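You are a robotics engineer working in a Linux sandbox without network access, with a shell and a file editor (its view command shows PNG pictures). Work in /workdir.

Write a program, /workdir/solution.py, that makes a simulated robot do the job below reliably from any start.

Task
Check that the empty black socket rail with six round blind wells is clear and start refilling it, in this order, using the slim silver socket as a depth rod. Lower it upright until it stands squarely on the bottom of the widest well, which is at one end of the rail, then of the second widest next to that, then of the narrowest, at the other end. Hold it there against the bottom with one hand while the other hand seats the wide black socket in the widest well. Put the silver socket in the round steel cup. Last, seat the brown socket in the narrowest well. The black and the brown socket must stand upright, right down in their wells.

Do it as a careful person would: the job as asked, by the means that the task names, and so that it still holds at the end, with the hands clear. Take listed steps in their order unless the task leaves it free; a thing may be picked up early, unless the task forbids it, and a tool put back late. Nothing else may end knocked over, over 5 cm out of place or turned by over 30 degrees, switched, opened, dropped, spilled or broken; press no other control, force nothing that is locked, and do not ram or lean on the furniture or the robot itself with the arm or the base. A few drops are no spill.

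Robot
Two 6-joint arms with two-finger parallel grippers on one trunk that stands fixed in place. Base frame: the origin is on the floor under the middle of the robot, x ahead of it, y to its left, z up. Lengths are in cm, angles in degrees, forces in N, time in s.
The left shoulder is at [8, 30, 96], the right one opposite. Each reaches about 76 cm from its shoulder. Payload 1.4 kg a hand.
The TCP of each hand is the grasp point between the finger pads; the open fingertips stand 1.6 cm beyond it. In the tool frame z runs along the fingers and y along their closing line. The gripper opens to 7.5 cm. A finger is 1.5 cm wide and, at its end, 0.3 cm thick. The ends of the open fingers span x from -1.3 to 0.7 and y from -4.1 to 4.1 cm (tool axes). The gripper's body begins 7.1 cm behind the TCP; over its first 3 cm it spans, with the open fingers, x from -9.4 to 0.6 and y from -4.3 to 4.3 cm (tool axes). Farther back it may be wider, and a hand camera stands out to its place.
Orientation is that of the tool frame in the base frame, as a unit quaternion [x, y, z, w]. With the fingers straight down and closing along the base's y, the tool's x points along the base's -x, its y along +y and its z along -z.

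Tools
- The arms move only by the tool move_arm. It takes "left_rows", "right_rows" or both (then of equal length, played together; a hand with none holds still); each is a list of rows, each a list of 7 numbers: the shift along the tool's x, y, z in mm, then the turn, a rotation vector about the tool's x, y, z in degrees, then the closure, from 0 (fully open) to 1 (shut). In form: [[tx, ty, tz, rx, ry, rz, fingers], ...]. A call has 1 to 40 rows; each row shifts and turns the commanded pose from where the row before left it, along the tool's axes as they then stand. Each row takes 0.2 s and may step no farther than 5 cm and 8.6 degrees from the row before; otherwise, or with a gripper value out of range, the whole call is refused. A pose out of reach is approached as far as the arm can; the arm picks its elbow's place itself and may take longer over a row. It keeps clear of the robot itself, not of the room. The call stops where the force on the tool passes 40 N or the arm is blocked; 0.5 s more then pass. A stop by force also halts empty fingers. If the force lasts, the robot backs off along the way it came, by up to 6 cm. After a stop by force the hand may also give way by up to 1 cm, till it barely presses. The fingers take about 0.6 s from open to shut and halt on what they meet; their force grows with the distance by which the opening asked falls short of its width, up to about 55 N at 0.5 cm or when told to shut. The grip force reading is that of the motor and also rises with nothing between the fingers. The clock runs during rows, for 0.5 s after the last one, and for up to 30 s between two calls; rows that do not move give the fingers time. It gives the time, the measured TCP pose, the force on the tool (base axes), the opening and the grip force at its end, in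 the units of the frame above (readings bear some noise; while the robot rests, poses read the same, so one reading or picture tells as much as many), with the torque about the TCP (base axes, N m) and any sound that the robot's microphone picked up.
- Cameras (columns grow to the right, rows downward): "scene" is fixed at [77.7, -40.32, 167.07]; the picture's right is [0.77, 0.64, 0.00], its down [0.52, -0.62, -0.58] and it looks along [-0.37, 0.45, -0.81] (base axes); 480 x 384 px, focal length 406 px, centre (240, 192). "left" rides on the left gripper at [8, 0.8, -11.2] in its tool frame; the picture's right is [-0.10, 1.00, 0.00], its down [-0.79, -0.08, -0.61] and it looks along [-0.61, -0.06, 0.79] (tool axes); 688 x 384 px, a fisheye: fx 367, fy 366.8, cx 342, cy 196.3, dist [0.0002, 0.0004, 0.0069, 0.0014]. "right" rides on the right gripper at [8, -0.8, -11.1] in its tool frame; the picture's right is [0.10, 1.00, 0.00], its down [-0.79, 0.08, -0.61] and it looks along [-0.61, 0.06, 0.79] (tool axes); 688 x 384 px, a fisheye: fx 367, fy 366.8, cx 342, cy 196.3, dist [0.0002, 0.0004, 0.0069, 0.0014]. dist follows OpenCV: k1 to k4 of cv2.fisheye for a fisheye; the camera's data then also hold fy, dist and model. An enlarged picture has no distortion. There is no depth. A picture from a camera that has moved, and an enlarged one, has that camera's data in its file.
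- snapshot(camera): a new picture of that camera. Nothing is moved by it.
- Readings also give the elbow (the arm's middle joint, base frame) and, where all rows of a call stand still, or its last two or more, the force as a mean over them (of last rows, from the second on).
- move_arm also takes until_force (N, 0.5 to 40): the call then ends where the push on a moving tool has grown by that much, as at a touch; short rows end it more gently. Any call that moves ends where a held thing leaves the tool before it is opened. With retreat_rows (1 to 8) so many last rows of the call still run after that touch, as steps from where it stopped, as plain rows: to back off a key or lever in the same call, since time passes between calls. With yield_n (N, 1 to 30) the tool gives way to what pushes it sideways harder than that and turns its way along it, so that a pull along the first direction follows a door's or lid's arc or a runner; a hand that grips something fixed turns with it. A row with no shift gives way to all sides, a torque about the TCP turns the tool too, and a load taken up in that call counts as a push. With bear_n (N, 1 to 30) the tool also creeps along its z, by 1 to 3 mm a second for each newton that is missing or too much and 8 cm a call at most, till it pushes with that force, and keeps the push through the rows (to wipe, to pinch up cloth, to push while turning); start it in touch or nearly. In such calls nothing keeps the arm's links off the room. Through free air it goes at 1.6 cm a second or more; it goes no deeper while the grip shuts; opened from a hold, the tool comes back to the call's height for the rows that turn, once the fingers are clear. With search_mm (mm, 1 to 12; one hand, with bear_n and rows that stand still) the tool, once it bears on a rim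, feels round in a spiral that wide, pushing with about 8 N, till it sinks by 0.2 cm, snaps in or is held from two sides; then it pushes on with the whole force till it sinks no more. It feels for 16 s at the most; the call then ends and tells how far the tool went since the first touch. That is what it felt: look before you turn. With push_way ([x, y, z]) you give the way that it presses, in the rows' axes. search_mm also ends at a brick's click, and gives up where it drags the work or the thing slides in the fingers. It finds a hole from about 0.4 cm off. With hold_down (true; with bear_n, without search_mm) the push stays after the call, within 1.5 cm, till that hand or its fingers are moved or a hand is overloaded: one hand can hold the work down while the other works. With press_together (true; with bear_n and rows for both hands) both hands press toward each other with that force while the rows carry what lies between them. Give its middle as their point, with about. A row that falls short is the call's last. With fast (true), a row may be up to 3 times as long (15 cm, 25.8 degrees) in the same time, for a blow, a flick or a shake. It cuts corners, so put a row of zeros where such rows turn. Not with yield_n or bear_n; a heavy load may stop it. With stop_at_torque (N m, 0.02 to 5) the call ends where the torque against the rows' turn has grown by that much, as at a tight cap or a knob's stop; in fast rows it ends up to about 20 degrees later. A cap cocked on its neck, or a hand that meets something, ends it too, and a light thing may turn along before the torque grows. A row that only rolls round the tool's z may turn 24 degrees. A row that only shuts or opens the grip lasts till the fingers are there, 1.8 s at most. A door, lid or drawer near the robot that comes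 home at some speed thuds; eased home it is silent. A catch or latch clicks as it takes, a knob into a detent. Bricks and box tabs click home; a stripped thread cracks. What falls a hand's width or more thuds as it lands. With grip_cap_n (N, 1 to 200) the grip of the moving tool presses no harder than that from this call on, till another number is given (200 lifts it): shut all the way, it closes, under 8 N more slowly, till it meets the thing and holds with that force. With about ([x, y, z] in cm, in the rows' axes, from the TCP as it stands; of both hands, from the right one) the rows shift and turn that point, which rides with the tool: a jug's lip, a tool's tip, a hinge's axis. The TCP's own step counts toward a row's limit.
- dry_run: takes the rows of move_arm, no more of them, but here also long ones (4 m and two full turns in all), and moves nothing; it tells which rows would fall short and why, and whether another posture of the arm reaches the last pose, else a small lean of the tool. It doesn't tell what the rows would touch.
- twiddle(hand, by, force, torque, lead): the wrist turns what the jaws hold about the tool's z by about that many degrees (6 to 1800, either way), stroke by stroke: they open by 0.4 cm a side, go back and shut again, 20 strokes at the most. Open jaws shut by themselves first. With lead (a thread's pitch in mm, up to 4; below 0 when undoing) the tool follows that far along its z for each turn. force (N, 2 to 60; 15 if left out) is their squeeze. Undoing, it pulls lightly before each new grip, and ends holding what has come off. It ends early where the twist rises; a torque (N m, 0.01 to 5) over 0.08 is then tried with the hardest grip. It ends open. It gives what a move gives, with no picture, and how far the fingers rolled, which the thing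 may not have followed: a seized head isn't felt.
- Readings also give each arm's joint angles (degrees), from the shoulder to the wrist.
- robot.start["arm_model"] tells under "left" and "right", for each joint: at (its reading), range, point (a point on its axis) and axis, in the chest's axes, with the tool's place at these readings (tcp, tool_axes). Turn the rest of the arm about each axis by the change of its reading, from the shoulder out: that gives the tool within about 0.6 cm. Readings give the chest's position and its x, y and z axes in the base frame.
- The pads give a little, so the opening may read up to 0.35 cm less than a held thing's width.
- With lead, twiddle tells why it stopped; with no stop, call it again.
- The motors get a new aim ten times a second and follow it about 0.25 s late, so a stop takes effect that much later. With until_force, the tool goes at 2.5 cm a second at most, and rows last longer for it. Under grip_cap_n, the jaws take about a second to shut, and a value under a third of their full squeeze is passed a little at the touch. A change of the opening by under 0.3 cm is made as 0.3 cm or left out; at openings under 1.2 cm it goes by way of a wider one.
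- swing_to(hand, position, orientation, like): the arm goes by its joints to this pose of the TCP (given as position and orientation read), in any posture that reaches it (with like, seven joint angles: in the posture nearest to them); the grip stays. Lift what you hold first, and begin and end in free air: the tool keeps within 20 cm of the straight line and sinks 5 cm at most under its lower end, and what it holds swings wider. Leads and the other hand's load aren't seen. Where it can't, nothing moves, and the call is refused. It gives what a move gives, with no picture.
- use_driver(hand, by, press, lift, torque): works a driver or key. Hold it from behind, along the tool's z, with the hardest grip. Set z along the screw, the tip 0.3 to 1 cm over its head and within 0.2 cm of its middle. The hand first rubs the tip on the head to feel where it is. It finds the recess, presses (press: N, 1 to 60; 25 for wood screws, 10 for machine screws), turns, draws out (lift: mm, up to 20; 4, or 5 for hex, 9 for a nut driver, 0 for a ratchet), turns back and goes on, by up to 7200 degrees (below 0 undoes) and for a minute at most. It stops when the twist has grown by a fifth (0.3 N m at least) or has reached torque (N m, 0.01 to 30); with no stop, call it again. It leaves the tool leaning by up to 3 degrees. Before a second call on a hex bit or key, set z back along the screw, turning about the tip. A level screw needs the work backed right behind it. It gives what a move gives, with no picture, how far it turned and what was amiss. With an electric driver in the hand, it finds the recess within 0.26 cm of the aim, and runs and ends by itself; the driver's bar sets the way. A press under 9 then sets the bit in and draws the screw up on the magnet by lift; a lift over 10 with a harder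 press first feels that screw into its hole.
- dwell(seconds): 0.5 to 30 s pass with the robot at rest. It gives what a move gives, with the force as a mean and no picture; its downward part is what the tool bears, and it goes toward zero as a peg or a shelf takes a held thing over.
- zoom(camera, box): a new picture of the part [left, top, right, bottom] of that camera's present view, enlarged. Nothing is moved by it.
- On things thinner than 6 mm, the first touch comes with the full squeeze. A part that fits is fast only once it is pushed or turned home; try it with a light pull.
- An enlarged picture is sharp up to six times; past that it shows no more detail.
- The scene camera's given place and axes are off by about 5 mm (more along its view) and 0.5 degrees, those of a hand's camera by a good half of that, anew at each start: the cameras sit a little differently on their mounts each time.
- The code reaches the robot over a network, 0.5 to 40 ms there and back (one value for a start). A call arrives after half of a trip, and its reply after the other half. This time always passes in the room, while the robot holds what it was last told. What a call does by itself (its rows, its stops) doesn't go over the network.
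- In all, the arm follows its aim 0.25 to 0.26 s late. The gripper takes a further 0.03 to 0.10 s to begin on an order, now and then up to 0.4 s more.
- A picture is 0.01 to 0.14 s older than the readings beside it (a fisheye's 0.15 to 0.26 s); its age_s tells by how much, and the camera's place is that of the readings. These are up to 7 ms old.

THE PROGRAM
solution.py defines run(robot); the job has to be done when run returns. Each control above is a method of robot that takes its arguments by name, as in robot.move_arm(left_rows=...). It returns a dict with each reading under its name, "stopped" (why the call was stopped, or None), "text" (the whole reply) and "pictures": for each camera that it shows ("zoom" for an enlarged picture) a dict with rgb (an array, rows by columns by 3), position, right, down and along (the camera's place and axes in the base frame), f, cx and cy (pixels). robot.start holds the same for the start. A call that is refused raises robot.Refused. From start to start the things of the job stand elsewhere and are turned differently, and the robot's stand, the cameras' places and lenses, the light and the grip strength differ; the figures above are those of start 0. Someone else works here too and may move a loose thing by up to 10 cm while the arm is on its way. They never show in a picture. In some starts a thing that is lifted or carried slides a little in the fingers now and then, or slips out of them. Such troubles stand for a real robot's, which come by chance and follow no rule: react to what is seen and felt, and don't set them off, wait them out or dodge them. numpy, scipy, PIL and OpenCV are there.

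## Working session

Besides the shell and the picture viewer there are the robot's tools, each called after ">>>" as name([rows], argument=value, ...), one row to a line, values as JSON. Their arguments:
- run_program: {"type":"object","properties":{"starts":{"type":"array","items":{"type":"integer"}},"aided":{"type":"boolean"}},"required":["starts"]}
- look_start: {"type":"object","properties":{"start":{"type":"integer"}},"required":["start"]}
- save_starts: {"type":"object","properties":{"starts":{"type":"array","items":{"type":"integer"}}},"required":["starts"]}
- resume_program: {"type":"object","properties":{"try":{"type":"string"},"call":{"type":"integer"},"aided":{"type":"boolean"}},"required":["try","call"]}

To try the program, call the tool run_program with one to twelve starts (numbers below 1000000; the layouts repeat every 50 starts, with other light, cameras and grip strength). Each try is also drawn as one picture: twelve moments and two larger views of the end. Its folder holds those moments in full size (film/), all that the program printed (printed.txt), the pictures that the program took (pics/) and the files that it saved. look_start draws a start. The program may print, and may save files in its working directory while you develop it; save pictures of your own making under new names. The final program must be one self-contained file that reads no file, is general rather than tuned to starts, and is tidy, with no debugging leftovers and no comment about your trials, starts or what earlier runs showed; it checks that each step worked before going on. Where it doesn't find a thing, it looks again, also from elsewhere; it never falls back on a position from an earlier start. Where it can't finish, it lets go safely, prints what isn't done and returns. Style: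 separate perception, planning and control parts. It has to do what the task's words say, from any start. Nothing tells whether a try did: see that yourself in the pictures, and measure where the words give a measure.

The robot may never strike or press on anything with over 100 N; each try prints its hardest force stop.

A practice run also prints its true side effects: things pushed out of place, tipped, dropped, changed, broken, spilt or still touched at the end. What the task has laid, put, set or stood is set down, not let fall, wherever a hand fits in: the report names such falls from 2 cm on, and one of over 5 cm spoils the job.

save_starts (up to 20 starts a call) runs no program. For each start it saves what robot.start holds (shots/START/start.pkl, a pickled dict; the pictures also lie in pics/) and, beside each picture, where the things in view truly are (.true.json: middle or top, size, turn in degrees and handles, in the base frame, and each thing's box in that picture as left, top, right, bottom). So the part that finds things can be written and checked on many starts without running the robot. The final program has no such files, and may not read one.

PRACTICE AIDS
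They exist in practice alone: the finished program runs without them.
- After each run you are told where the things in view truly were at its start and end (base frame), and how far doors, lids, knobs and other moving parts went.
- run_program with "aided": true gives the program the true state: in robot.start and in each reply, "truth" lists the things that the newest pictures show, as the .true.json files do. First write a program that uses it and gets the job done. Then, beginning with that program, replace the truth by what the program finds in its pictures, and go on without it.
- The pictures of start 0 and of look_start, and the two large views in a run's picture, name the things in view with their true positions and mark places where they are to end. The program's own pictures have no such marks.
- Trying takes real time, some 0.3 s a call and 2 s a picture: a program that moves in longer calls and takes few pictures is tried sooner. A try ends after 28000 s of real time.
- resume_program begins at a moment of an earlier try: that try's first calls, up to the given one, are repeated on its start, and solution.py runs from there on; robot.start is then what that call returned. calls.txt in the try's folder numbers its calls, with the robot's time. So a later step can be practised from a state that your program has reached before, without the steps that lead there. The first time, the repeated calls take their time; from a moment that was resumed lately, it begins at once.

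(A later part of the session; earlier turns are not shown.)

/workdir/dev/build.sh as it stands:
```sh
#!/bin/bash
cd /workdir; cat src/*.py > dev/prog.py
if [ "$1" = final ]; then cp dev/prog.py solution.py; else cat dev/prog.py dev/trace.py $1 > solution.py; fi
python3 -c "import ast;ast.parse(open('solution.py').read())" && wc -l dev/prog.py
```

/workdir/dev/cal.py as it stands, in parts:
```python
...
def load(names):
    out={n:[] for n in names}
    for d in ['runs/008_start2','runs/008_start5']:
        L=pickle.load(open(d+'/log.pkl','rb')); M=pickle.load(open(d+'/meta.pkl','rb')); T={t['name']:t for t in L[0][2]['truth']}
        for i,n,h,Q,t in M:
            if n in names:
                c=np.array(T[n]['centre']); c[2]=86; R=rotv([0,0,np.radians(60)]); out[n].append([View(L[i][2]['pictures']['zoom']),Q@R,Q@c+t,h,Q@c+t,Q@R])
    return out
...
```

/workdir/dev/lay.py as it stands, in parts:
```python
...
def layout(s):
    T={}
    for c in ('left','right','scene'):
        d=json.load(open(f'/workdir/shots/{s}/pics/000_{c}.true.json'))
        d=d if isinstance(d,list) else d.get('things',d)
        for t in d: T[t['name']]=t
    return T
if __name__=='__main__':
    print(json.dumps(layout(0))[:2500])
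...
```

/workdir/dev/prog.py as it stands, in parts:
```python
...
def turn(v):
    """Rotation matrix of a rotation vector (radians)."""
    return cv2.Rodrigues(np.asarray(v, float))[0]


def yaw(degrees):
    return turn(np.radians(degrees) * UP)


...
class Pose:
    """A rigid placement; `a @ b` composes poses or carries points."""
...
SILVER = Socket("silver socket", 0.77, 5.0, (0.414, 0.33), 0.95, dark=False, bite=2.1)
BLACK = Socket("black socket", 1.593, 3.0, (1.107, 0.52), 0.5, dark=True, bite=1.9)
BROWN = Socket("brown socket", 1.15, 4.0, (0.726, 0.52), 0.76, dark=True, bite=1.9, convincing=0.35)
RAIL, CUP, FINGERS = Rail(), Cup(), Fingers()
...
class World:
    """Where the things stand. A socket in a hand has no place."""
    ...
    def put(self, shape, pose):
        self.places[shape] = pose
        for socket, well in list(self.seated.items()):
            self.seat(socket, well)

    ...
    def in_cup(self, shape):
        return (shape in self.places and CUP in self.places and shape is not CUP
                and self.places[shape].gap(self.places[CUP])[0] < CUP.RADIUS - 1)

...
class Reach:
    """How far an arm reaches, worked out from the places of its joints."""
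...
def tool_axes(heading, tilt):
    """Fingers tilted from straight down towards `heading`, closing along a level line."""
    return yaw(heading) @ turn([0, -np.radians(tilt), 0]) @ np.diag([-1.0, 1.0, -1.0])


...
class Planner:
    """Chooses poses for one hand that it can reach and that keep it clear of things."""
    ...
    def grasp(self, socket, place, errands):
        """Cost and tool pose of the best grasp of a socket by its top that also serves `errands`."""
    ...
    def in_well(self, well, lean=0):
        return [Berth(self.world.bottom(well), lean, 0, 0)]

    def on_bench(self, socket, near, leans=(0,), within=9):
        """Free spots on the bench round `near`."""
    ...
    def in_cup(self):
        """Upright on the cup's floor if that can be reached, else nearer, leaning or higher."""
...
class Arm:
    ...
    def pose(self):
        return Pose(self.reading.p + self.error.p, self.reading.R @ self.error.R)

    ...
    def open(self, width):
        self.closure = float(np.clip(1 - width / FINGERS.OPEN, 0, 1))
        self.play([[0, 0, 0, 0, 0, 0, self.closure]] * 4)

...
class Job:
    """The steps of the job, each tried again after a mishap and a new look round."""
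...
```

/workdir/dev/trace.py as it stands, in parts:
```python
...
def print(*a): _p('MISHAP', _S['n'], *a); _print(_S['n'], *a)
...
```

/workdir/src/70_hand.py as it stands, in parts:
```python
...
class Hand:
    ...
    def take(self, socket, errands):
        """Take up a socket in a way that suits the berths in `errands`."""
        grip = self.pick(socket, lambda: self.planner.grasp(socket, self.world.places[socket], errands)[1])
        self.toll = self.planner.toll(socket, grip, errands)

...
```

>>> run_program(starts=[40,41,42,43,44,45,46,47,48,49], aided=false)

```text
start 40: the program ran to its end; ended at 398 s after 333 calls; force stops 0; side effects: none; picture: runs/040_start40/film.png
truly, at the start (base frame, cm): deep socket middle [45.8, 10.2, 88.5], turned -50.0 degrees; 21 mm well of the 14 to 21 mm rail top [62.0, 6.9, 86.4], turned -120.0 degrees; 19 mm well of the 14 to 21 mm rail top [60.2, 3.8, 86.4], turned -120.0 degrees; 14 mm well of the 14 to 21 mm rail top [53.8, -7.3, 86.4], turned -120.0 degrees; impact socket middle [51.0, 16.8, 87.5], turned -47.0 degrees; steel parts cup middle [56.3, -30.4, 88.5], turned 131.0 degrees; wrench socket middle [46.3, -14.0, 88.0], turned -62.0 degrees; angle iron middle [39.5, -36.3, 87.5], turned -90.0 degrees; box of staples middle [41.5, 36.0, 87.7], turned -80.0 degrees; wire wheel eye shield middle [43.4, 44.5, 107.3], turned to -0.0 degrees (shut 0.0, open 70.0); wire wheel middle [53.0, 44.5, 98.5], turned to 0.0 degrees (shut 0.0, open 360.0); tape measure middle [53.9, -46.8, 89.5], turned -50.0 degrees; grinder switch middle [46.1, 56.0, 89.6], turned to -0.0 degrees (shut 0.0, open 50.0); socket rail middle [58.0, 0.0, 87.1], turned -120.0 degrees; grinding wheel middle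 [53.0, 67.5, 98.5], turned to 0.0 degrees (shut 0.0, open 360.0)
truly, at the end (base frame, cm): deep socket middle [56.2, -30.6, 88.8], turned -91.0 degrees; 21 mm well of the 14 to 21 mm rail top [62.1, 6.9, 86.4], turned -120.0 degrees; 19 mm well of the 14 to 21 mm rail top [60.2, 3.7, 86.4], turned -120.0 degrees; 14 mm well of the 14 to 21 mm rail top [53.8, -7.4, 86.4], turned -120.0 degrees; impact socket middle [62.2, 6.9, 87.9], turned -42.0 degrees; steel parts cup middle [56.3, -30.4, 88.5], turned 131.0 degrees; wrench socket middle [53.7, -7.4, 88.4], turned -57.0 degrees; box of staples middle [41.5, 36.0, 87.7], turned -80.0 degrees; wire wheel eye shield middle [43.4, 44.5, 107.3], turned to -0.0 degrees (shut 0.0, open 70.0); angle iron middle [39.5, -36.3, 87.5], turned -90.0 degrees; wire wheel middle [53.0, 44.5, 98.5], turned to 0.0 degrees (shut 0.0, open 360.0); tape measure middle [53.9, -46.8, 89.5], turned -50.0 degrees; grinder switch middle [46.1, 56.0, 89.6], turned to -0.0 degrees (shut 0.0, open 50.0); socket rail middle [58.1, 0.0, 87.1], turned -120.0 degrees; grinding wheel middle [53.0, 67.5, 98.5], turned to 0.0 degrees (shut 0.0, open 360.0)
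truly, parts that move: wire wheel eye shield turns from 0 (shut) to 70 (open) degrees: -0 at the start, -0 to -0 on the way, -0 at the end; wire wheel turns from 0 (shut) to 360 (open) degrees: 0 at the start, 0 to 0 on the way, 0 at the end; grinder switch turns from 0 (shut) to 50 (open) degrees: -0 at the start, -0 to -0 on the way, -0 at the end; grinding wheel turns from 0 (shut) to 360 (open) degrees: 0 at the start, 0 to 0 on the way, 0 at the end

start 41: the program ran to its end; ended at 1153 s after 762 calls; force stops 0; side effects: none; picture: runs/040_start41/film.png
truly, at the start (base frame, cm): deep socket middle [47.0, 9.4, 88.5], turned 46.0 degrees; 21 mm well of the 14 to 21 mm rail top [67.0, 6.9, 86.4], turned -120.0 degrees; 19 mm well of the 14 to 21 mm rail top [65.2, 3.8, 86.4], turned -120.0 degrees; 14 mm well of the 14 to 21 mm rail top [58.8, -7.3, 86.4], turned -120.0 degrees; impact socket middle [46.9, 18.2, 87.5], turned -52.0 degrees; steel parts cup middle [76.8, -20.3, 88.5], turned -116.0 degrees; wrench socket middle [46.8, -12.5, 88.0], turned -111.0 degrees; angle iron middle [44.5, -36.3, 87.5], turned -90.0 degrees; box of staples middle [46.5, 36.0, 87.7], turned -80.0 degrees; wire wheel eye shield middle [48.4, 44.5, 107.3], turned to -0.0 degrees (shut 0.0, open 70.0); wire wheel middle [58.0, 44.5, 98.5], turned to 0.0 degrees (shut 0.0, open 360.0); tape measure middle [58.9, -46.8, 89.5], turned -50.0 degrees; grinder switch middle [51.1, 56.0, 89.6], turned to -0.0 degrees (shut 0.0, open 50.0); socket rail middle [63.0, 0.0, 87.1], turned -120.0 degrees
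truly, at the end (base frame, cm): deep socket middle [76.4, -20.4, 88.8], turned -31.0 degrees; 21 mm well of the 14 to 21 mm rail top [66.8, 6.7, 86.4], turned -120.0 degrees; 19 mm well of the 14 to 21 mm rail top [65.0, 3.5, 86.4], turned -120.0 degrees; 14 mm well of the 14 to 21 mm rail top [58.6, -7.6, 86.4], turned -120.0 degrees; impact socket middle [66.8, 6.7, 87.9], turned -46.0 degrees; steel parts cup middle [76.8, -20.3, 88.5], turned -116.0 degrees; wrench socket middle [58.5, -7.7, 88.4], turned -24.0 degrees; angle iron middle [43.5, -36.3, 87.5], turned -87.0 degrees; wire wheel eye shield middle [48.4, 44.5, 107.3], turned to -0.0 degrees (shut 0.0, open 70.0); box of staples middle [46.5, 36.0, 87.7], turned -80.0 degrees; wire wheel middle [58.0, 44.5, 98.5], turned to 0.0 degrees (shut 0.0, open 360.0); grinder switch middle [51.1, 56.0, 89.6], turned to -0.0 degrees (shut 0.0, open 50.0); tape measure middle [58.9, -46.8, 89.5], turned -50.0 degrees
truly, parts that move: wire wheel eye shield turns from 0 (shut) to 70 (open) degrees: -0 at the start, -0 to -0 on the way, -0 at the end; wire wheel turns from 0 (shut) to 360 (open) degrees: 0 at the start, 0 to 0 on the way, 0 at the end; grinder switch turns from 0 (shut) to 50 (open) degrees: -0 at the start, -0 to -0 on the way, -0 at the end
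Mishap: the right arm stopped: stopped in row 4 (right hand): the held thing left the tool; the commanded pose is now the measured one.
Mishap: the right arm stopped: stopped in row 8 (right hand): the held thing left the tool; the commanded pose is now the measured one.
Mishap: the right hand did not get round the brown socket.

start 42: the program ran to its end; ended at 538 s after 462 calls; force stops 0; side effects: none; picture: runs/040_start42/film.png
truly, at the start (base frame, cm): deep socket middle [46.7, 10.0, 88.5], turned -79.0 degrees; 21 mm well of the 14 to 21 mm rail top [67.0, 6.9, 86.4], turned -120.0 degrees; 19 mm well of the 14 to 21 mm rail top [65.2, 3.8, 86.4], turned -120.0 degrees; 14 mm well of the 14 to 21 mm rail top [58.8, -7.3, 86.4], turned -120.0 degrees; impact socket middle [46.6, 20.4, 87.5], turned 150.0 degrees; steel parts cup middle [64.4, -21.2, 88.5], turned -80.0 degrees; wrench socket middle [51.7, -7.6, 88.0], turned -68.0 degrees; angle iron middle [44.5, -36.3, 87.5], turned -90.0 degrees; box of staples middle [46.5, 36.0, 87.7], turned -80.0 degrees; wire wheel eye shield middle [48.4, 44.5, 107.3], turned to -0.0 degrees (shut 0.0, open 70.0); wire wheel middle [58.0, 44.5, 98.5], turned to 0.0 degrees (shut 0.0, open 360.0); tape measure middle [58.9, -46.8, 89.5], turned -50.0 degrees; grinder switch middle [51.1, 56.0, 89.6], turned to -0.0 degrees (shut 0.0, open 50.0); socket rail middle [63.0, 0.0, 87.1], turned -120.0 degrees; grinding wheel eye shield middle [48.4, 67.5, 107.3], turned to -0.0 degrees (shut 0.0, open 70.0); grinding wheel middle [58.0, 67.5, 98.5], turned to 0.0 degrees (shut 0.0, open 360.0)
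truly, at the end (base frame, cm): deep socket middle [64.5, -21.2, 88.8], turned -114.0 degrees; 21 mm well of the 14 to 21 mm rail top [66.9, 6.8, 86.4], turned -120.0 degrees; 19 mm well of the 14 to 21 mm rail top [65.1, 3.7, 86.4], turned -120.0 degrees; 14 mm well of the 14 to 21 mm rail top [58.7, -7.4, 86.4], turned -120.0 degrees; impact socket middle [66.9, 6.9, 87.9], turned 143.0 degrees; steel parts cup middle [64.4, -21.2, 88.5], turned -80.0 degrees; wrench socket middle [58.6, -7.4, 88.4], turned -71.0 degrees; angle iron middle [44.5, -36.3, 87.5], turned -90.0 degrees; wire wheel eye shield middle [48.4, 44.5, 107.3], turned to -0.0 degrees (shut 0.0, open 70.0); box of staples middle [46.5, 36.0, 87.7], turned -80.0 degrees; wire wheel middle [58.0, 44.5, 98.5], turned to 0.0 degrees (shut 0.0, open 360.0); tape measure middle [58.9, -46.8, 89.5], turned -50.0 degrees; grinder switch middle [51.1, 56.0, 89.6], turned to -0.0 degrees (shut 0.0, open 50.0); grinding wheel eye shield middle [48.4, 67.5, 107.3], turned to -0.0 degrees (shut 0.0, open 70.0)
truly, parts that move: wire wheel eye shield turns from 0 (shut) to 70 (open) degrees: -0 at the start, -0 to -0 on the way, -0 at the end; wire wheel turns from 0 (shut) to 360 (open) degrees: 0 at the start, 0 to 0 on the way, 0 at the end; grinder switch turns from 0 (shut) to 50 (open) degrees: -0 at the start, -0 to -0 on the way, -0 at the end; grinding wheel eye shield turns from 0 (shut) to 70 (open) degrees: -0 at the start, -0 to -0 on the way, -0 at the end; grinding wheel turns from 0 (shut) to 360 (open) degrees: 0 at the start, 0 to 0 on the way, 0 at the end

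start 43: the program ran to its end; ended at 379 s after 314 calls; force stops 0; side effects: none; picture: runs/040_start43/film.png
truly, at the start (base frame, cm): deep socket middle [37.2, -5.8, 88.5], turned 79.0 degrees; 21 mm well of the 14 to 21 mm rail top [62.0, 6.9, 86.4], turned -120.0 degrees; 19 mm well of the 14 to 21 mm rail top [60.2, 3.8, 86.4], turned -120.0 degrees; 14 mm well of the 14 to 21 mm rail top [53.8, -7.3, 86.4], turned -120.0 degrees; impact socket middle [46.4, 14.9, 87.5], turned 27.0 degrees; steel parts cup middle [58.3, -28.1, 88.5], turned 25.0 degrees; wrench socket middle [44.5, -18.5, 88.0], turned 135.0 degrees; box of staples middle [41.5, 36.0, 87.7], turned -80.0 degrees; angle iron middle [39.5, -36.3, 87.5], turned -90.0 degrees; wire wheel middle [53.0, 44.5, 98.5], turned to 0.0 degrees (shut 0.0, open 360.0); tape measure middle [53.9, -46.8, 89.5], turned -50.0 degrees; bench grinder cord middle [80.1, 36.2, 90.0]; socket rail middle [58.0, 0.0, 87.1], turned -120.0 degrees; grinding wheel middle [53.0, 67.5, 98.5], turned to 0.0 degrees (shut 0.0, open 360.0); grinding wheel eye shield middle [43.4, 67.5, 107.3], turned to -0.0 degrees (shut 0.0, open 70.0)
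truly, at the end (base frame, cm): deep socket middle [58.1, -28.3, 88.8], turned 56.0 degrees; 21 mm well of the 14 to 21 mm rail top [62.2, 6.7, 86.4], turned -121.0 degrees; 19 mm well of the 14 to 21 mm rail top [60.3, 3.6, 86.4], turned -121.0 degrees; 14 mm well of the 14 to 21 mm rail top [53.8, -7.4, 86.4], turned -121.0 degrees; impact socket middle [62.4, 6.8, 87.9], turned 23.0 degrees; steel parts cup middle [58.3, -28.1, 88.5], turned 25.0 degrees; wrench socket middle [53.6, -7.4, 88.4], turned 143.0 degrees; wire wheel eye shield middle [43.4, 44.5, 107.3], turned to -0.0 degrees (shut 0.0, open 70.0); angle iron middle [39.5, -36.3, 87.5], turned -90.0 degrees; box of staples middle [41.5, 36.0, 87.7], turned -80.0 degrees; wire wheel middle [53.0, 44.5, 98.5], turned to 0.0 degrees (shut 0.0, open 360.0); tape measure middle [53.9, -46.8, 89.5], turned -50.0 degrees; grinder switch middle [46.1, 56.0, 89.6], turned to -0.0 degrees (shut 0.0, open 50.0); grinding wheel eye shield middle [43.4, 67.5, 107.3], turned to -0.0 degrees (shut 0.0, open 70.0); socket rail middle [58.1, -0.1, 87.1], turned -121.0 degrees; grinding wheel middle [53.0, 67.5, 98.5], turned to 0.0 degrees (shut 0.0, open 360.0)
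truly, parts that move: wire wheel turns from 0 (shut) to 360 (open) degrees: 0 at the start, 0 to 0 on the way, 0 at the end; grinding wheel turns from 0 (shut) to 360 (open) degrees: 0 at the start, 0 to 0 on the way, 0 at the end; grinding wheel eye shield turns from 0 (shut) to 70 (open) degrees: -0 at the start, -0 to -0 on the way, -0 at the end; wire wheel eye shield turns from 0 (shut) to 70 (open) degrees: -0 at the start, -0 to -0 on the way, -0 at the end; grinder switch turns from 0 (shut) to 50 (open) degrees: -0 at the start, -0 to -0 on the way, -0 at the end

start 44: the program ran to its end; ended at 368 s after 311 calls; force stops 0; side effects: none; picture: runs/040_start44/film.png
truly, at the start (base frame, cm): deep socket middle [37.8, 14.4, 88.5], turned 6.0 degrees; 21 mm well of the 14 to 21 mm rail top [62.0, 16.9, 86.4], turned -120.0 degrees; 19 mm well of the 14 to 21 mm rail top [60.2, 13.8, 86.4], turned -120.0 degrees; 14 mm well of the 14 to 21 mm rail top [53.8, 2.7, 86.4], turned -120.0 degrees; impact socket middle [59.5, 31.0, 87.5], turned -140.0 degrees; steel parts cup middle [51.7, -21.8, 88.5], turned -68.0 degrees; wrench socket middle [47.0, -6.2, 88.0], turned 116.0 degrees; angle iron middle [39.5, -26.3, 87.5], turned -90.0 degrees; box of staples middle [41.5, 46.0, 87.7], turned -80.0 degrees; tape measure middle [53.9, -36.8, 89.5], turned -50.0 degrees; socket rail middle [58.0, 10.0, 87.1], turned -120.0 degrees; wire wheel middle [53.0, 54.5, 98.5], turned to 0.0 degrees (shut 0.0, open 360.0); wire wheel eye shield middle [43.4, 54.5, 107.3], turned to -0.0 degrees (shut 0.0, open 70.0); bench grinder cord middle [80.1, 46.2, 90.0]
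truly, at the end (base frame, cm): deep socket middle [51.9, -21.8, 88.8], turned -29.0 degrees; 21 mm well of the 14 to 21 mm rail top [62.2, 16.8, 86.4], turned -120.0 degrees; 19 mm well of the 14 to 21 mm rail top [60.3, 13.6, 86.4], turned -120.0 degrees; 14 mm well of the 14 to 21 mm rail top [53.8, 2.6, 86.4], turned -120.0 degrees; impact socket middle [62.2, 16.7, 87.9], turned -157.0 degrees; steel parts cup middle [51.7, -21.8, 88.5], turned -68.0 degrees; wrench socket middle [53.7, 2.5, 88.4], turned 120.0 degrees; angle iron middle [39.5, -26.3, 87.5], turned -90.0 degrees; box of staples middle [41.5, 46.0, 87.7], turned -80.0 degrees; wire wheel eye shield middle [43.4, 54.5, 107.3], turned to -0.0 degrees (shut 0.0, open 70.0); tape measure middle [53.9, -36.8, 89.5], turned -50.0 degrees; wire wheel middle [53.0, 54.5, 98.5], turned to 0.0 degrees (shut 0.0, open 360.0); socket rail middle [58.1, 9.9, 87.1], turned -120.0 degrees
truly, parts that move: wire wheel turns from 0 (shut) to 360 (open) degrees: 0 at the start, 0 to 0 on the way, 0 at the end; wire wheel eye shield turns from 0 (shut) to 70 (open) degrees: -0 at the start, -0 to -0 on the way, -0 at the end

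start 45: the program ran to its end; ended at 409 s after 337 calls; force stops 0; side effects: none; picture: runs/040_start45/film.png
truly, at the start (base frame, cm): deep socket middle [46.0, -0.7, 88.5], turned -102.0 degrees; 21 mm well of the 14 to 21 mm rail top [67.0, 6.9, 86.4], turned -120.0 degrees; 19 mm well of the 14 to 21 mm rail top [65.2, 3.8, 86.4], turned -120.0 degrees; 14 mm well of the 14 to 21 mm rail top [58.8, -7.3, 86.4], turned -120.0 degrees; impact socket middle [68.5, 16.4, 87.5], turned -58.0 degrees; steel parts cup middle [66.5, -25.3, 88.5], turned -14.0 degrees; wrench socket middle [53.0, -21.8, 88.0], turned -176.0 degrees; angle iron middle [44.5, -36.3, 87.5], turned -90.0 degrees; box of staples middle [46.5, 36.0, 87.7], turned -80.0 degrees; wire wheel eye shield middle [48.4, 44.5, 107.3], turned to -0.0 degrees (shut 0.0, open 70.0); wire wheel middle [58.0, 44.5, 98.5], turned to 0.0 degrees (shut 0.0, open 360.0); tape measure middle [58.9, -46.8, 89.5], turned -50.0 degrees; grinder switch middle [51.1, 56.0, 89.6], turned to -0.0 degrees (shut 0.0, open 50.0); socket rail middle [63.0, 0.0, 87.1], turned -120.0 degrees
truly, at the end (base frame, cm): deep socket middle [66.8, -25.1, 88.8], turned -133.0 degrees; 21 mm well of the 14 to 21 mm rail top [67.1, 6.7, 86.4], turned -121.0 degrees; 19 mm well of the 14 to 21 mm rail top [65.2, 3.5, 86.4], turned -121.0 degrees; 14 mm well of the 14 to 21 mm rail top [58.7, -7.5, 86.4], turned -121.0 degrees; impact socket middle [67.2, 6.8, 87.9], turned -67.0 degrees; steel parts cup middle [66.5, -25.3, 88.5], turned -14.0 degrees; wrench socket middle [58.9, -7.4, 88.4], turned -162.0 degrees; wire wheel eye shield middle [48.4, 44.5, 107.3], turned to -0.0 degrees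 (shut 0.0, open 70.0); angle iron middle [44.5, -36.3, 87.5], turned -90.0 degrees; box of staples middle [46.5, 36.0, 87.7], turned -80.0 degrees; wire wheel middle [58.0, 44.5, 98.5], turned to 0.0 degrees (shut 0.0, open 360.0); grinder switch middle [51.1, 56.0, 89.6], turned to -0.0 degrees (shut 0.0, open 50.0); tape measure middle [58.9, -46.8, 89.5], turned -50.0 degrees
truly, parts that move: wire wheel eye shield turns from 0 (shut) to 70 (open) degrees: -0 at the start, -0 to -0 on the way, -0 at the end; wire wheel turns from 0 (shut) to 360 (open) degrees: 0 at the start, 0 to 0 on the way, 0 at the end; grinder switch turns from 0 (shut) to 50 (open) degrees: -0 at the start, -0 to -0 on the way, -0 at the end

start 46: the program ran to its end; ended at 377 s after 307 calls; force stops 0; side effects: none; picture: runs/040_start46/film.png
truly, at the start (base frame, cm): deep socket middle [46.2, -7.3, 88.5], turned -92.0 degrees; 21 mm well of the 14 to 21 mm rail top [62.0, 1.9, 86.4], turned -120.0 degrees; 19 mm well of the 14 to 21 mm rail top [60.2, -1.2, 86.4], turned -120.0 degrees; 14 mm well of the 14 to 21 mm rail top [53.8, -12.3, 86.4], turned -120.0 degrees; impact socket middle [58.3, 13.0, 87.5], turned -161.0 degrees; steel parts cup middle [52.2, -32.1, 88.5], turned -132.0 degrees; wrench socket middle [41.1, -18.5, 88.0], turned -88.0 degrees; box of staples middle [41.5, 31.0, 87.7], turned -80.0 degrees; angle iron middle [39.5, -41.3, 87.5], turned -90.0 degrees; grinder switch middle [46.1, 51.0, 89.6], turned to -0.0 degrees (shut 0.0, open 50.0); wire wheel middle [53.0, 39.5, 98.5], turned to 0.0 degrees (shut 0.0, open 360.0); tape measure middle [53.9, -51.8, 89.5], turned -50.0 degrees; socket rail middle [58.0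, -5.0, 87.1], turned -120.0 degrees; grinding wheel middle [53.0, 62.5, 98.5], turned to 0.0 degrees (shut 0.0, open 360.0)
truly, at the end (base frame, cm): deep socket middle [52.2, -32.1, 88.8], turned -120.0 degrees; 21 mm well of the 14 to 21 mm rail top [61.9, 1.8, 86.4], turned -120.0 degrees; 19 mm well of the 14 to 21 mm rail top [60.1, -1.4, 86.4], turned -120.0 degrees; 14 mm well of the 14 to 21 mm rail top [53.7, -12.5, 86.4], turned -120.0 degrees; impact socket middle [62.0, 1.6, 87.9], turned -168.0 degrees; steel parts cup middle [52.2, -32.1, 88.5], turned -132.0 degrees; wrench socket middle [53.6, -12.4, 88.4], turned -86.0 degrees; wire wheel eye shield middle [43.4, 39.5, 107.3], turned to -0.0 degrees (shut 0.0, open 70.0); box of staples middle [41.5, 31.0, 87.7], turned -80.0 degrees; angle iron middle [39.5, -41.3, 87.5], turned -90.0 degrees; wire wheel middle [53.0, 39.5, 98.5], turned to 0.0 degrees (shut 0.0, open 360.0); grinder switch middle [46.1, 51.0, 89.6], turned to -0.0 degrees (shut 0.0, open 50.0); tape measure middle [53.9, -51.8, 89.5], turned -50.0 degrees; socket rail middle [57.9, -5.1, 87.1], turned -120.0 degrees; grinding wheel middle [53.0, 62.5, 98.5], turned to 0.0 degrees (shut 0.0, open 360.0)
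truly, parts that move: grinder switch turns from 0 (shut) to 50 (open) degrees: -0 at the start, -0 to -0 on the way, -0 at the end; wire wheel turns from 0 (shut) to 360 (open) degrees: 0 at the start, 0 to 0 on the way, 0 at the end; grinding wheel turns from 0 (shut) to 360 (open) degrees: 0 at the start, 0 to 0 on the way, 0 at the end; wire wheel eye shield turns from 0 (shut) to 70 (open) degrees: -0 at the start, -0 to -0 on the way, -0 at the end

start 47: the program ran to its end; ended at 438 s after 264 calls; force stops 0; side effects: none; picture: runs/040_start47/film.png
truly, at the start (base frame, cm): deep socket middle [53.1, 13.1, 88.5], turned 122.0 degrees; 21 mm well of the 14 to 21 mm rail top [72.0, 16.9, 86.4], turned -120.0 degrees; 19 mm well of the 14 to 21 mm rail top [70.2, 13.8, 86.4], turned -120.0 degrees; 14 mm well of the 14 to 21 mm rail top [63.8, 2.7, 86.4], turned -120.0 degrees; impact socket middle [62.4, 23.3, 87.5], turned 94.0 degrees; steel parts cup middle [75.6, -24.3, 88.5], turned 18.0 degrees; wrench socket middle [56.9, -4.6, 88.0], turned -94.0 degrees; angle iron middle [49.5, -26.3, 87.5], turned -90.0 degrees; box of staples middle [51.5, 46.0, 87.7], turned -80.0 degrees; tape measure middle [63.9, -36.8, 89.5], turned -50.0 degrees; wire wheel eye shield middle [53.4, 54.5, 107.3], turned to -0.0 degrees (shut 0.0, open 70.0); socket rail middle [68.0, 10.0, 87.1], turned -120.0 degrees; wire wheel middle [63.0, 54.5, 98.5], turned to 0.0 degrees (shut 0.0, open 360.0); grinder switch middle [56.1, 66.0, 89.6], turned to -0.0 degrees (shut 0.0, open 50.0)
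truly, at the end (base frame, cm): deep socket middle [56.2, 5.7, 88.5], turned 117.0 degrees; 21 mm well of the 14 to 21 mm rail top [72.1, 16.9, 86.4], turned -120.0 degrees; 19 mm well of the 14 to 21 mm rail top [70.2, 13.8, 86.4], turned -120.0 degrees; 14 mm well of the 14 to 21 mm rail top [63.8, 2.7, 86.4], turned -120.0 degrees; impact socket middle [62.4, 23.3, 87.5], turned 94.0 degrees; steel parts cup middle [75.6, -24.3, 88.5], turned 18.0 degrees; wrench socket middle [56.9, -4.6, 88.0], turned -94.0 degrees; angle iron middle [49.5, -26.3, 87.5], turned -90.0 degrees; box of staples middle [51.5, 46.0, 87.7], turned -80.0 degrees; wire wheel eye shield middle [53.4, 54.5, 107.3], turned to -0.0 degrees (shut 0.0, open 70.0); tape measure middle [63.9, -36.8, 89.5], turned -50.0 degrees; wire wheel middle [63.0, 54.5, 98.5], turned to 0.0 degrees (shut 0.0, open 360.0)
truly, parts that move: wire wheel eye shield turns from 0 (shut) to 70 (open) degrees: -0 at the start, -0 to -0 on the way, -0 at the end; wire wheel turns from 0 (shut) to 360 (open) degrees: 0 at the start, 0 to 0 on the way, 0 at the end; grinder switch turns from 0 (shut) to 50 (open) degrees: -0 at the start, -0 to -0 on the way, -0 at the end
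Mishap: the right hand has no way to take the silver socket.
Mishap: the right hand has no way to take the silver socket.
Mishap: the right hand has no way to take the silver socket.
Mishap: the right hand has no way to take the silver socket.
Mishap: the right hand has no way to take the silver socket.
Mishap: the right hand has no way to take the silver socket.
Mishap: the right hand has no way to take the silver socket.
Mishap: the right hand has no way to take the silver socket.
Gave up (the right hand has no way to take the silver socket). Not done: sound the narrowest well; seat the black socket while the silver one is held down; put the silver socket in the cup; seat the brown socket.

start 48: the program ran to its end; ended at 410 s after 349 calls; force stops 0; side effects: none; picture: runs/040_start48/film.png
truly, at the start (base frame, cm): deep socket middle [52.9, 9.0, 88.5], turned 145.0 degrees; 21 mm well of the 14 to 21 mm rail top [67.0, 11.9, 86.4], turned -120.0 degrees; 19 mm well of the 14 to 21 mm rail top [65.2, 8.8, 86.4], turned -120.0 degrees; 14 mm well of the 14 to 21 mm rail top [58.8, -2.3, 86.4], turned -120.0 degrees; impact socket middle [50.0, 24.5, 87.5], turned 44.0 degrees; steel parts cup middle [73.3, -23.3, 88.5], turned -2.0 degrees; wrench socket middle [68.2, -11.8, 88.0], turned 82.0 degrees; angle iron middle [44.5, -31.3, 87.5], turned -90.0 degrees; box of staples middle [46.5, 41.0, 87.7], turned -80.0 degrees; tape measure middle [58.9, -41.8, 89.5], turned -50.0 degrees; wire wheel eye shield middle [48.4, 49.5, 107.3], turned to -0.0 degrees (shut 0.0, open 70.0); wire wheel middle [58.0, 49.5, 98.5], turned to 0.0 degrees (shut 0.0, open 360.0); grinder switch middle [51.1, 61.0, 89.6], turned to -0.0 degrees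 (shut 0.0, open 50.0); socket rail middle [63.0, 5.0, 87.1], turned -120.0 degrees
truly, at the end (base frame, cm): deep socket middle [73.7, -23.3, 88.8], turned 117.0 degrees; 21 mm well of the 14 to 21 mm rail top [67.0, 11.8, 86.4], turned -120.0 degrees; 19 mm well of the 14 to 21 mm rail top [65.2, 8.7, 86.4], turned -120.0 degrees; 14 mm well of the 14 to 21 mm rail top [58.8, -2.4, 86.4], turned -120.0 degrees; impact socket middle [67.1, 12.0, 87.9], turned 35.0 degrees; steel parts cup middle [73.3, -23.3, 88.5], turned -2.0 degrees; wrench socket middle [58.7, -2.3, 88.4], turned 95.0 degrees; angle iron middle [44.5, -31.3, 87.5], turned -90.0 degrees; box of staples middle [46.5, 41.0, 87.7], turned -80.0 degrees; wire wheel eye shield middle [48.4, 49.5, 107.3], turned to -0.0 degrees (shut 0.0, open 70.0); wire wheel middle [58.0, 49.5, 98.5], turned to 0.0 degrees (shut 0.0, open 360.0); tape measure middle [58.9, -41.8, 89.5], turned -50.0 degrees; grinder switch middle [51.1, 61.0, 89.6], turned to -0.0 degrees (shut 0.0, open 50.0)
truly, parts that move: wire wheel eye shield turns from 0 (shut) to 70 (open) degrees: -0 at the start, -0 to -0 on the way, -0 at the end; wire wheel turns from 0 (shut) to 360 (open) degrees: 0 at the start, 0 to 0 on the way, 0 at the end; grinder switch turns from 0 (shut) to 50 (open) degrees: -0 at the start, -0 to -0 on the way, -0 at the end; grinding wheel eye shield turns from 0 (shut) to 70 (open) degrees: -0 at the start, -0 to -0 on the way, -0 at the end

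start 49: the program ran to its end; ended at 383 s after 316 calls; force stops 0; side effects: none; picture: runs/040_start49/film.png
truly, at the start (base frame, cm): deep socket middle [52.8, 0.8, 88.5], turned 154.0 degrees; 21 mm well of the 14 to 21 mm rail top [67.0, 11.9, 86.4], turned -120.0 degrees; 19 mm well of the 14 to 21 mm rail top [65.2, 8.8, 86.4], turned -120.0 degrees; 14 mm well of the 14 to 21 mm rail top [58.8, -2.3, 86.4], turned -120.0 degrees; impact socket middle [46.2, 20.5, 87.5], turned -151.0 degrees; steel parts cup middle [67.3, -19.8, 88.5], turned 145.0 degrees; wrench socket middle [54.6, -21.0, 88.0], turned -27.0 degrees; angle iron middle [44.5, -31.3, 87.5], turned -90.0 degrees; box of staples middle [46.5, 41.0, 87.7], turned -80.0 degrees; tape measure middle [58.9, -41.8, 89.5], turned -50.0 degrees; wire wheel eye shield middle [48.4, 49.5, 107.3], turned to -0.0 degrees (shut 0.0, open 70.0); wire wheel middle [58.0, 49.5, 98.5], turned to 0.0 degrees (shut 0.0, open 360.0); grinder switch middle [51.1, 61.0, 89.6], turned to -0.0 degrees (shut 0.0, open 50.0); socket rail middle [63.0, 5.0, 87.1], turned -120.0 degrees
truly, at the end (base frame, cm): deep socket middle [67.8, -19.7, 88.8], turned 132.0 degrees; 21 mm well of the 14 to 21 mm rail top [67.3, 11.6, 86.4], turned -121.0 degrees; 19 mm well of the 14 to 21 mm rail top [65.4, 8.5, 86.4], turned -121.0 degrees; 14 mm well of the 14 to 21 mm rail top [58.7, -2.5, 86.4], turned -121.0 degrees; impact socket middle [67.4, 11.5, 87.9], turned -157.0 degrees; steel parts cup middle [67.3, -19.8, 88.5], turned 145.0 degrees; wrench socket middle [58.6, -2.5, 88.4], turned -11.0 degrees; angle iron middle [44.5, -31.3, 87.5], turned -90.0 degrees; box of staples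 middle [46.5, 41.0, 87.7], turned -80.0 degrees; wire wheel eye shield middle [48.4, 49.5, 107.3], turned to -0.0 degrees (shut 0.0, open 70.0); wire wheel middle [58.0, 49.5, 98.5], turned to 0.0 degrees (shut 0.0, open 360.0); tape measure middle [58.9, -41.8, 89.5], turned -50.0 degrees; grinder switch middle [51.1, 61.0, 89.6], turned to -0.0 degrees (shut 0.0, open 50.0)
truly, parts that move: wire wheel eye shield turns from 0 (shut) to 70 (open) degrees: -0 at the start, -0 to -0 on the way, -0 at the end; wire wheel turns from 0 (shut) to 360 (open) degrees: 0 at the start, 0 to 0 on the way, 0 at the end; grinder switch turns from 0 (shut) to 50 (open) degrees: -0 at the start, -0 to -0 on the way, -0 at the end; grinding wheel eye shield turns from 0 (shut) to 70 (open) degrees: -0 at the start, -0 to -0 on the way, -0 at the end
```

View /workdir/runs/040_start47/film.png

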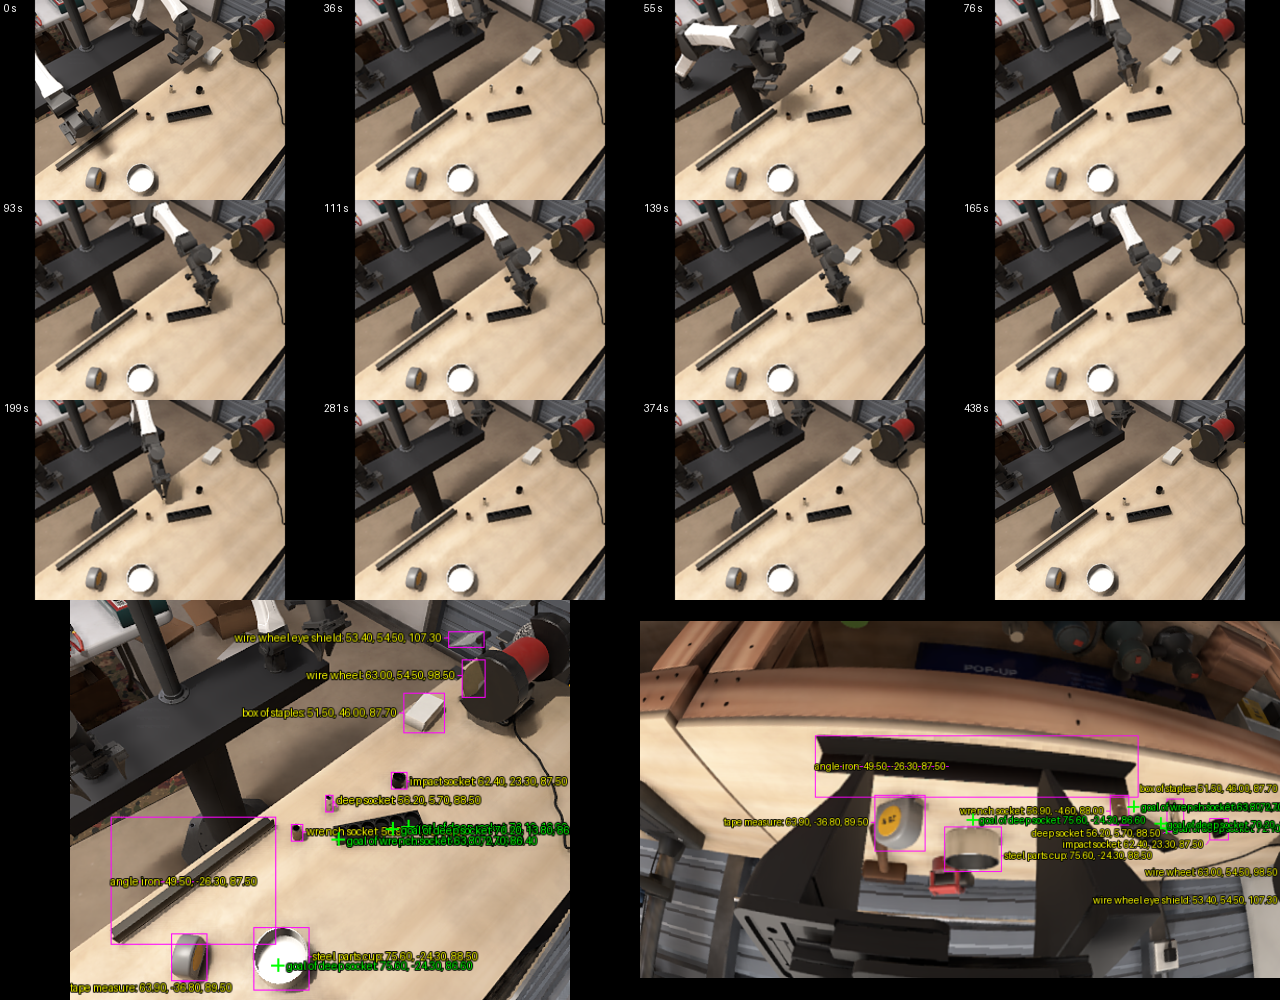

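```bash
cd /workdir; cp solution.py /tmp/solution_040.py; rm -rf /tmp/src_040; cp -r src /tmp/src_040; ls dev shots | tr '\n' ' '; echo; grep -ln "Planner(" dev/*.py; grep -hE "plan silver" runs/039_start277/trace.txt | head -12
```

```text
dev: P.pkl a.png alias.py b.png build.sh bundle.py cal.py cal2.py cal3.py cal4.py cm.pkl core.py e1.py e2.py e3.py e4.py e5.py e6.py ed.py el.py errs.py explib.py fit0.py jm.py kin.py lay.py lean.py ly.sh m0.png m12.png m24.png m36.png mk.sh mkset.py mont.py mv.py mv2.py mv3.py prog.py railmove.py shapes_cal.py slides.py sum.sh t_cup.py t_fallen.py t_find.py t_first.py t_loc.py t_lying.py t_plan.py t_scene.py t_slack.py tab.py tl.py trace.py trav.py v.sh v1.py v10.py v11.py v12.py v13.py v14.py v15.py v16.py v17.py v18.py v19.py v2.py v3.py v4.py v5.py v6.py v7.py v8.py v9.py x1.py x20.py x22.py  shots: 0 1 10 11 12 13 14 15 16 17 18 19 2 20 21 22 23 24 25 26 27 28 29 3 30 31 32 33 34 35 36 37 38 39 4 5 6 7 8 9 
dev/prog.py
dev/t_lying.py
dev/t_plan.py
  plan silver socket [50.31  8.56 86.  ] cost 1.00 tilt 57 slant 0 bite 2.1
  plan silver socket [50.31  8.56 86.  ] cost 2.29 tilt 57 slant 0 bite 2.1
  plan silver socket [53.31  4.28 86.  ] cost 2.19 tilt 54 slant -25 bite 2.1
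  plan silver socket [53.31  1.28 86.  ] cost 2.34 tilt 54 slant -41 bite 2.1
  plan silver socket [53.31  7.28 86.  ] cost 2.19 tilt 54 slant -25 bite 2.1
  plan silver socket [53.31 -1.72 86.  ] cost 2.34 tilt 54 slant -41 bite 2.1
  plan silver socket [53.31 10.28 86.  ] cost 2.25 tilt 57 slant -12 bite 2.1
  plan silver socket [56.31  7.28 86.  ] cost 2.19 tilt 54 slant -25 bite 2.1
  plan silver socket [53.5   4.17 86.  ] cost 2.19 tilt 54 slant -25 bite 2.1
  plan silver socket [53.5   4.17 86.  ] cost 2.15 tilt 54 slant -25 bite 2.1
```

>>> save_starts(starts=[40,41,42,43,44,45,46,47,48,49])

```text
shots/40: start.pkl, pics/000_scene.true.json, pics/000_right.true.json, pics/000_left.true.json
shots/41: start.pkl, pics/000_scene.true.json, pics/000_right.true.json, pics/000_left.true.json
shots/42: start.pkl, pics/000_scene.true.json, pics/000_right.true.json, pics/000_left.true.json
shots/43: start.pkl, pics/000_scene.true.json, pics/000_right.true.json, pics/000_left.true.json
shots/44: start.pkl, pics/000_scene.true.json, pics/000_right.true.json, pics/000_left.true.json
shots/45: start.pkl, pics/000_scene.true.json, pics/000_right.true.json, pics/000_left.true.json
shots/46: start.pkl, pics/000_scene.true.json, pics/000_right.true.json, pics/000_left.true.json
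shots/47: start.pkl, pics/000_scene.true.json, pics/000_right.true.json, pics/000_left.true.json
shots/48: start.pkl, pics/000_scene.true.json, pics/000_right.true.json, pics/000_left.true.json
shots/49: start.pkl, pics/000_scene.true.json, pics/000_right.true.json, pics/000_left.true.json
```

```bash
cd /workdir; cat dev/t_plan.py; sed -n 1,75p runs/040_start47/calls.txt | awk '{print $4}' | uniq -c | tr '\n' ' '
```

```text
import sys,pickle,time; sys.path.insert(0,'dev'); from prog import *; from lay import layout
np.set_printoptions(suppress=True,precision=2,linewidth=170)
N={SILVER:'deep socket',BLACK:'impact socket',BROWN:'wrench socket',RAIL:'socket rail',CUP:'steel parts cup'}
for s in eval(sys.argv[1]):
    st=pickle.load(open(f'shots/{s}/start.pkl','rb')); T=layout(s); w=World()
    for k,n in N.items(): w.put(k,Pose([*T[n]['centre'][:2],86],yaw(60)))
    for pitch in (-5,0,5):
        L,R=[Planner(Reach(st,h),w,Pose(R=turn([0,np.radians(pitch),0])),Pose([29,y,103],tool_axes(0,25))) for h,y in(('left',-30),('right',30))]; t0=time.time(); out=[]
        for P,sock,er in ((L,SILVER,[L.in_well(0),L.in_well(1)]),(R,SILVER,[R.in_well(5),R.in_cup()]),(L,BLACK,[L.in_well(0)]),(R,BROWN,[R.in_well(5)])):
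            c,g=P.grasp(sock,w.places[sock],er)
            if g is None: out.append('NONE'); continue
            gr=g.inverse()@w.places[sock]; d=P.delivery(sock,gr,er[-1]); d0=P.delivery(sock,gr,er[0]); sl=min(P.reach.slack(P.holding(gr,*d0[1:]).shifted(3*UP)@P.to_reading))
            out.append(f'{c:4.1f} t{degrees_between(g.axis,-UP):2.0f} s{np.degrees(np.arctan2(*g.axis[1::-1]))-P.reach.bearing(g.p):3.0f} b{86+sock.height-(g@FINGERTIP)[2]:.1f} k{sl:.1f}'+(f' (n{np.linalg.norm((d[1].foot-w.places[CUP].p)[:2]):.1f} l{d[1].lean} d{d[1].drop})' if len(er[-1])>1 else ''))
        print(s,'%2d'%pitch,' | '.join(out),f'{time.time()-t0:.1f}s')
      2 move_arm       1 zoom       2 move_arm      14 zoom       2 move_arm       2 zoom       3 move_arm       2 zoom       2 move_arm       2 zoom       2 move_arm       2 zoom       2 move_arm       2 zoom       2 move_arm       1 zoom       3 move_arm       1 zoom       3 move_arm       1 zoom       1 move_arm       1 zoom       1 move_arm       2 zoom       3 move_arm       1 zoom       3 move_arm       2 zoom       5 move_arm       2 zoom       1 move_arm       2 zoom 
```

```bash
cd /workdir; cat dev/lay.py | head -20; cat > dev/t_ho.py <<'E'
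import sys,pickle,time; sys.path.insert(0,'dev'); from prog import *; from lay import layout
np.set_printoptions(suppress=True,precision=2,linewidth=170)
N={SILVER:'deep socket',BLACK:'impact socket',BROWN:'wrench socket',RAIL:'socket rail',CUP:'steel parts cup'}
def setup(s,err=(0,0,0),pitch=0):
    st=pickle.load(open(f'shots/{s}/start.pkl','rb')); T=layout(s); w=World()
    for k,n in N.items(): w.put(k,Pose([*T[n]['centre'][:2],86],yaw(60)))
    w.front=min(p.p[0] for p in w.places.values())
    ar=lambda p: Pose(p.p-np.array(err),p.R@turn([0,np.radians(pitch),0]).T)
    L,R=[Planner(Reach(st,h),w,ar,Pose([29,y,103],tool_axes(0,25))) for h,y in(('left',-30),('right',30))]
    return w,L,R
if __name__=='__main__':
    w,L,R=setup(int(sys.argv[1])); src=w.take(SILVER).p
    print('front',w.front,'src',src)
    t0=time.time()
    for y in range(16,-20,-3):
        print('%3d'%y,' '.join('%5.1f'%R.grasp(SILVER,Pose([x,y,86]),[R.in_well(5),R.in_cup()])[0] for x in (47,50,53,56,59,62)))
    print(time.time()-t0)
    print([b.foot[:2] for b in L.on_bench(SILVER,src*(1,.5,1))[:8]])
E
python3 dev/t_ho.py 47
```

```text
import json,glob,numpy as np
def layout(s):
    T={}
    for c in ('left','right','scene'):
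        d=json.load(open(f'/workdir/shots/{s}/pics/000_{c}.true.json'))
        d=d if isinstance(d,list) else d.get('things',d)
        for t in d: T[t['name']]=t
    return T
if __name__=='__main__':
    print(json.dumps(layout(0))[:2500])
    need=lambda r:np.interp(r+1,[45,52,59,63.5,65.5,67.5,69.5,71,74],[0,15,30,40,45,50,55,60,70])
    for s in range(40):
        T=layout(s); g=lambda n:np.array(T[n]['centre'][:2]) if n in T else np.full(2,np.nan)
        c=g('socket rail'); u=np.array([.5,.866]); L=lambda p:need(np.linalg.norm(p-[6,30])); R=lambda p:need(np.linalg.norm(p-[6,-30]))
        print(s,c,'L0 %2.0f L1 %2.0f Lsil %2.0f Lblk %2.0f| R0 %2.0f R1 %2.0f R5 %2.0f Rsil %2.0f Rbr %2.0f Rcup %2.0f| L5 %2.0f Lbr %2.0f'%(L(c+8*u),L(c+4.3*u),L(g('deep socket')),L(g('impact socket')),R(c+8*u),R(c+4.3*u),R(c-8.5*u),R(g('deep socket')),R(g('wrench socket')),need(np.linalg.norm(g('steel parts cup')-[6,-30])-3),L(c-8.5*u),L(g('wrench socket'))),*[(g(n)-c).round().astype(int) for n in ('deep socket','impact socket','wrench socket')])
front 53.1 src [53.1 13.1 86. ]
 16   3.2   3.2   3.2   3.2   4.4   inf
 13   3.2   3.2   3.2   3.2   3.2   4.9
 10   3.2   3.2   3.2   3.2   3.2   3.3
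  7   3.2   3.2   3.2   3.2   3.2   3.2
  4   3.2   3.2   3.2   3.2   3.2   3.2
  1   3.2   3.2   3.2   3.2   3.2   3.2
 -2   3.2   3.2   3.2   5.7   3.3   3.2
 -5   3.2   3.2   3.2   4.4   3.9   3.2
 -8   3.2   3.2   3.2   3.3   3.7   3.2
-11   3.2   3.2   3.2   3.2   3.2   3.2
-14   3.2   3.2   3.2   3.2   3.2   3.2
-17   3.2   3.2   3.2   3.2   3.2   3.2
113.30613541603088
[array([56.1 ,  6.55]), array([56.1 ,  9.55]), array([56.1 ,  3.55]), array([56.1 , 12.55]), array([59.1 ,  9.55]), array([59.1 , 12.55]), array([56.1 , 15.55]), array([59.1 , 15.55])]
```

```bash
cd /workdir; cat > dev/x23.py <<'E'

_ho = Job.hand_over
def _hand_over(job):
    try: _ho(job)
    finally:
        h = job.holder
        _pk.dump(dict(places={s.name: (p.p, p.R) for s, p in job.world.places.items()}, clutter=job.world.clutter, front=job.world.front,
                      err=(h.arm.error.p, h.arm.error.R), other=(h.arm.other.pose.p, h.arm.other.pose.R)), open('world.pkl', 'wb'))
Job.hand_over = _hand_over
Job.TRIES = 2
E
dev/build.sh dev/x23.py
```

```text
1632 dev/prog.py
```

>>> run_program(starts=[47], aided=true)

```text
start 47: the program ran to its end; ended at 114 s after 73 calls; force stops 0; side effects: none; picture: runs/042_start47/film.png
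truly, at the start (base frame, cm): deep socket middle [53.1, 13.1, 88.5], turned 122.0 degrees; 21 mm well of the 14 to 21 mm rail top [72.0, 16.9, 86.4], turned -120.0 degrees; 19 mm well of the 14 to 21 mm rail top [70.2, 13.8, 86.4], turned -120.0 degrees; 14 mm well of the 14 to 21 mm rail top [63.8, 2.7, 86.4], turned -120.0 degrees; impact socket middle [62.4, 23.3, 87.5], turned 94.0 degrees; steel parts cup middle [75.6, -24.3, 88.5], turned 18.0 degrees; wrench socket middle [56.9, -4.6, 88.0], turned -94.0 degrees; angle iron middle [49.5, -26.3, 87.5], turned -90.0 degrees; box of staples middle [51.5, 46.0, 87.7], turned -80.0 degrees; tape measure middle [63.9, -36.8, 89.5], turned -50.0 degrees; wire wheel eye shield middle [53.4, 54.5, 107.3], turned to -0.0 degrees (shut 0.0, open 70.0); socket rail middle [68.0, 10.0, 87.1], turned -120.0 degrees; wire wheel middle [63.0, 54.5, 98.5], turned to 0.0 degrees (shut 0.0, open 360.0); grinder switch middle [56.1, 66.0, 89.6], turned to -0.0 degrees (shut 0.0, open 50.0)
truly, at the end (base frame, cm): deep socket middle [53.1, 13.1, 88.5], turned 122.0 degrees; 21 mm well of the 14 to 21 mm rail top [72.0, 16.9, 86.4], turned -120.0 degrees; 19 mm well of the 14 to 21 mm rail top [70.2, 13.8, 86.4], turned -120.0 degrees; 14 mm well of the 14 to 21 mm rail top [63.8, 2.7, 86.4], turned -120.0 degrees; impact socket middle [62.4, 23.3, 87.5], turned 94.0 degrees; steel parts cup middle [75.6, -24.3, 88.5], turned 18.0 degrees; wrench socket middle [56.9, -4.6, 88.0], turned -94.0 degrees; angle iron middle [49.5, -26.3, 87.5], turned -90.0 degrees; box of staples middle [51.5, 46.0, 87.7], turned -80.0 degrees; wire wheel eye shield middle [53.4, 54.5, 107.3], turned to -0.0 degrees (shut 0.0, open 70.0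); tape measure middle [63.9, -36.8, 89.5], turned -50.0 degrees; wire wheel middle [63.0, 54.5, 98.5], turned to 0.0 degrees (shut 0.0, open 360.0)
truly, parts that move: wire wheel eye shield turns from 0 (shut) to 70 (open) degrees: -0 at the start, -0 to -0 on the way, -0 at the end; wire wheel turns from 0 (shut) to 360 (open) degrees: 0 at the start, 0 to 0 on the way, 0 at the end; grinder switch turns from 0 (shut) to 50 (open) degrees: -0 at the start, -0 to -0 on the way, -0 at the end
73 Gave up (not to be seen: steel cup). Not done: find the things; sound the widest well; sound the second widest well; sound the narrowest well; seat the black socket while the silver one is held down; put the silver socket in the cup; seat the brown socket.
```

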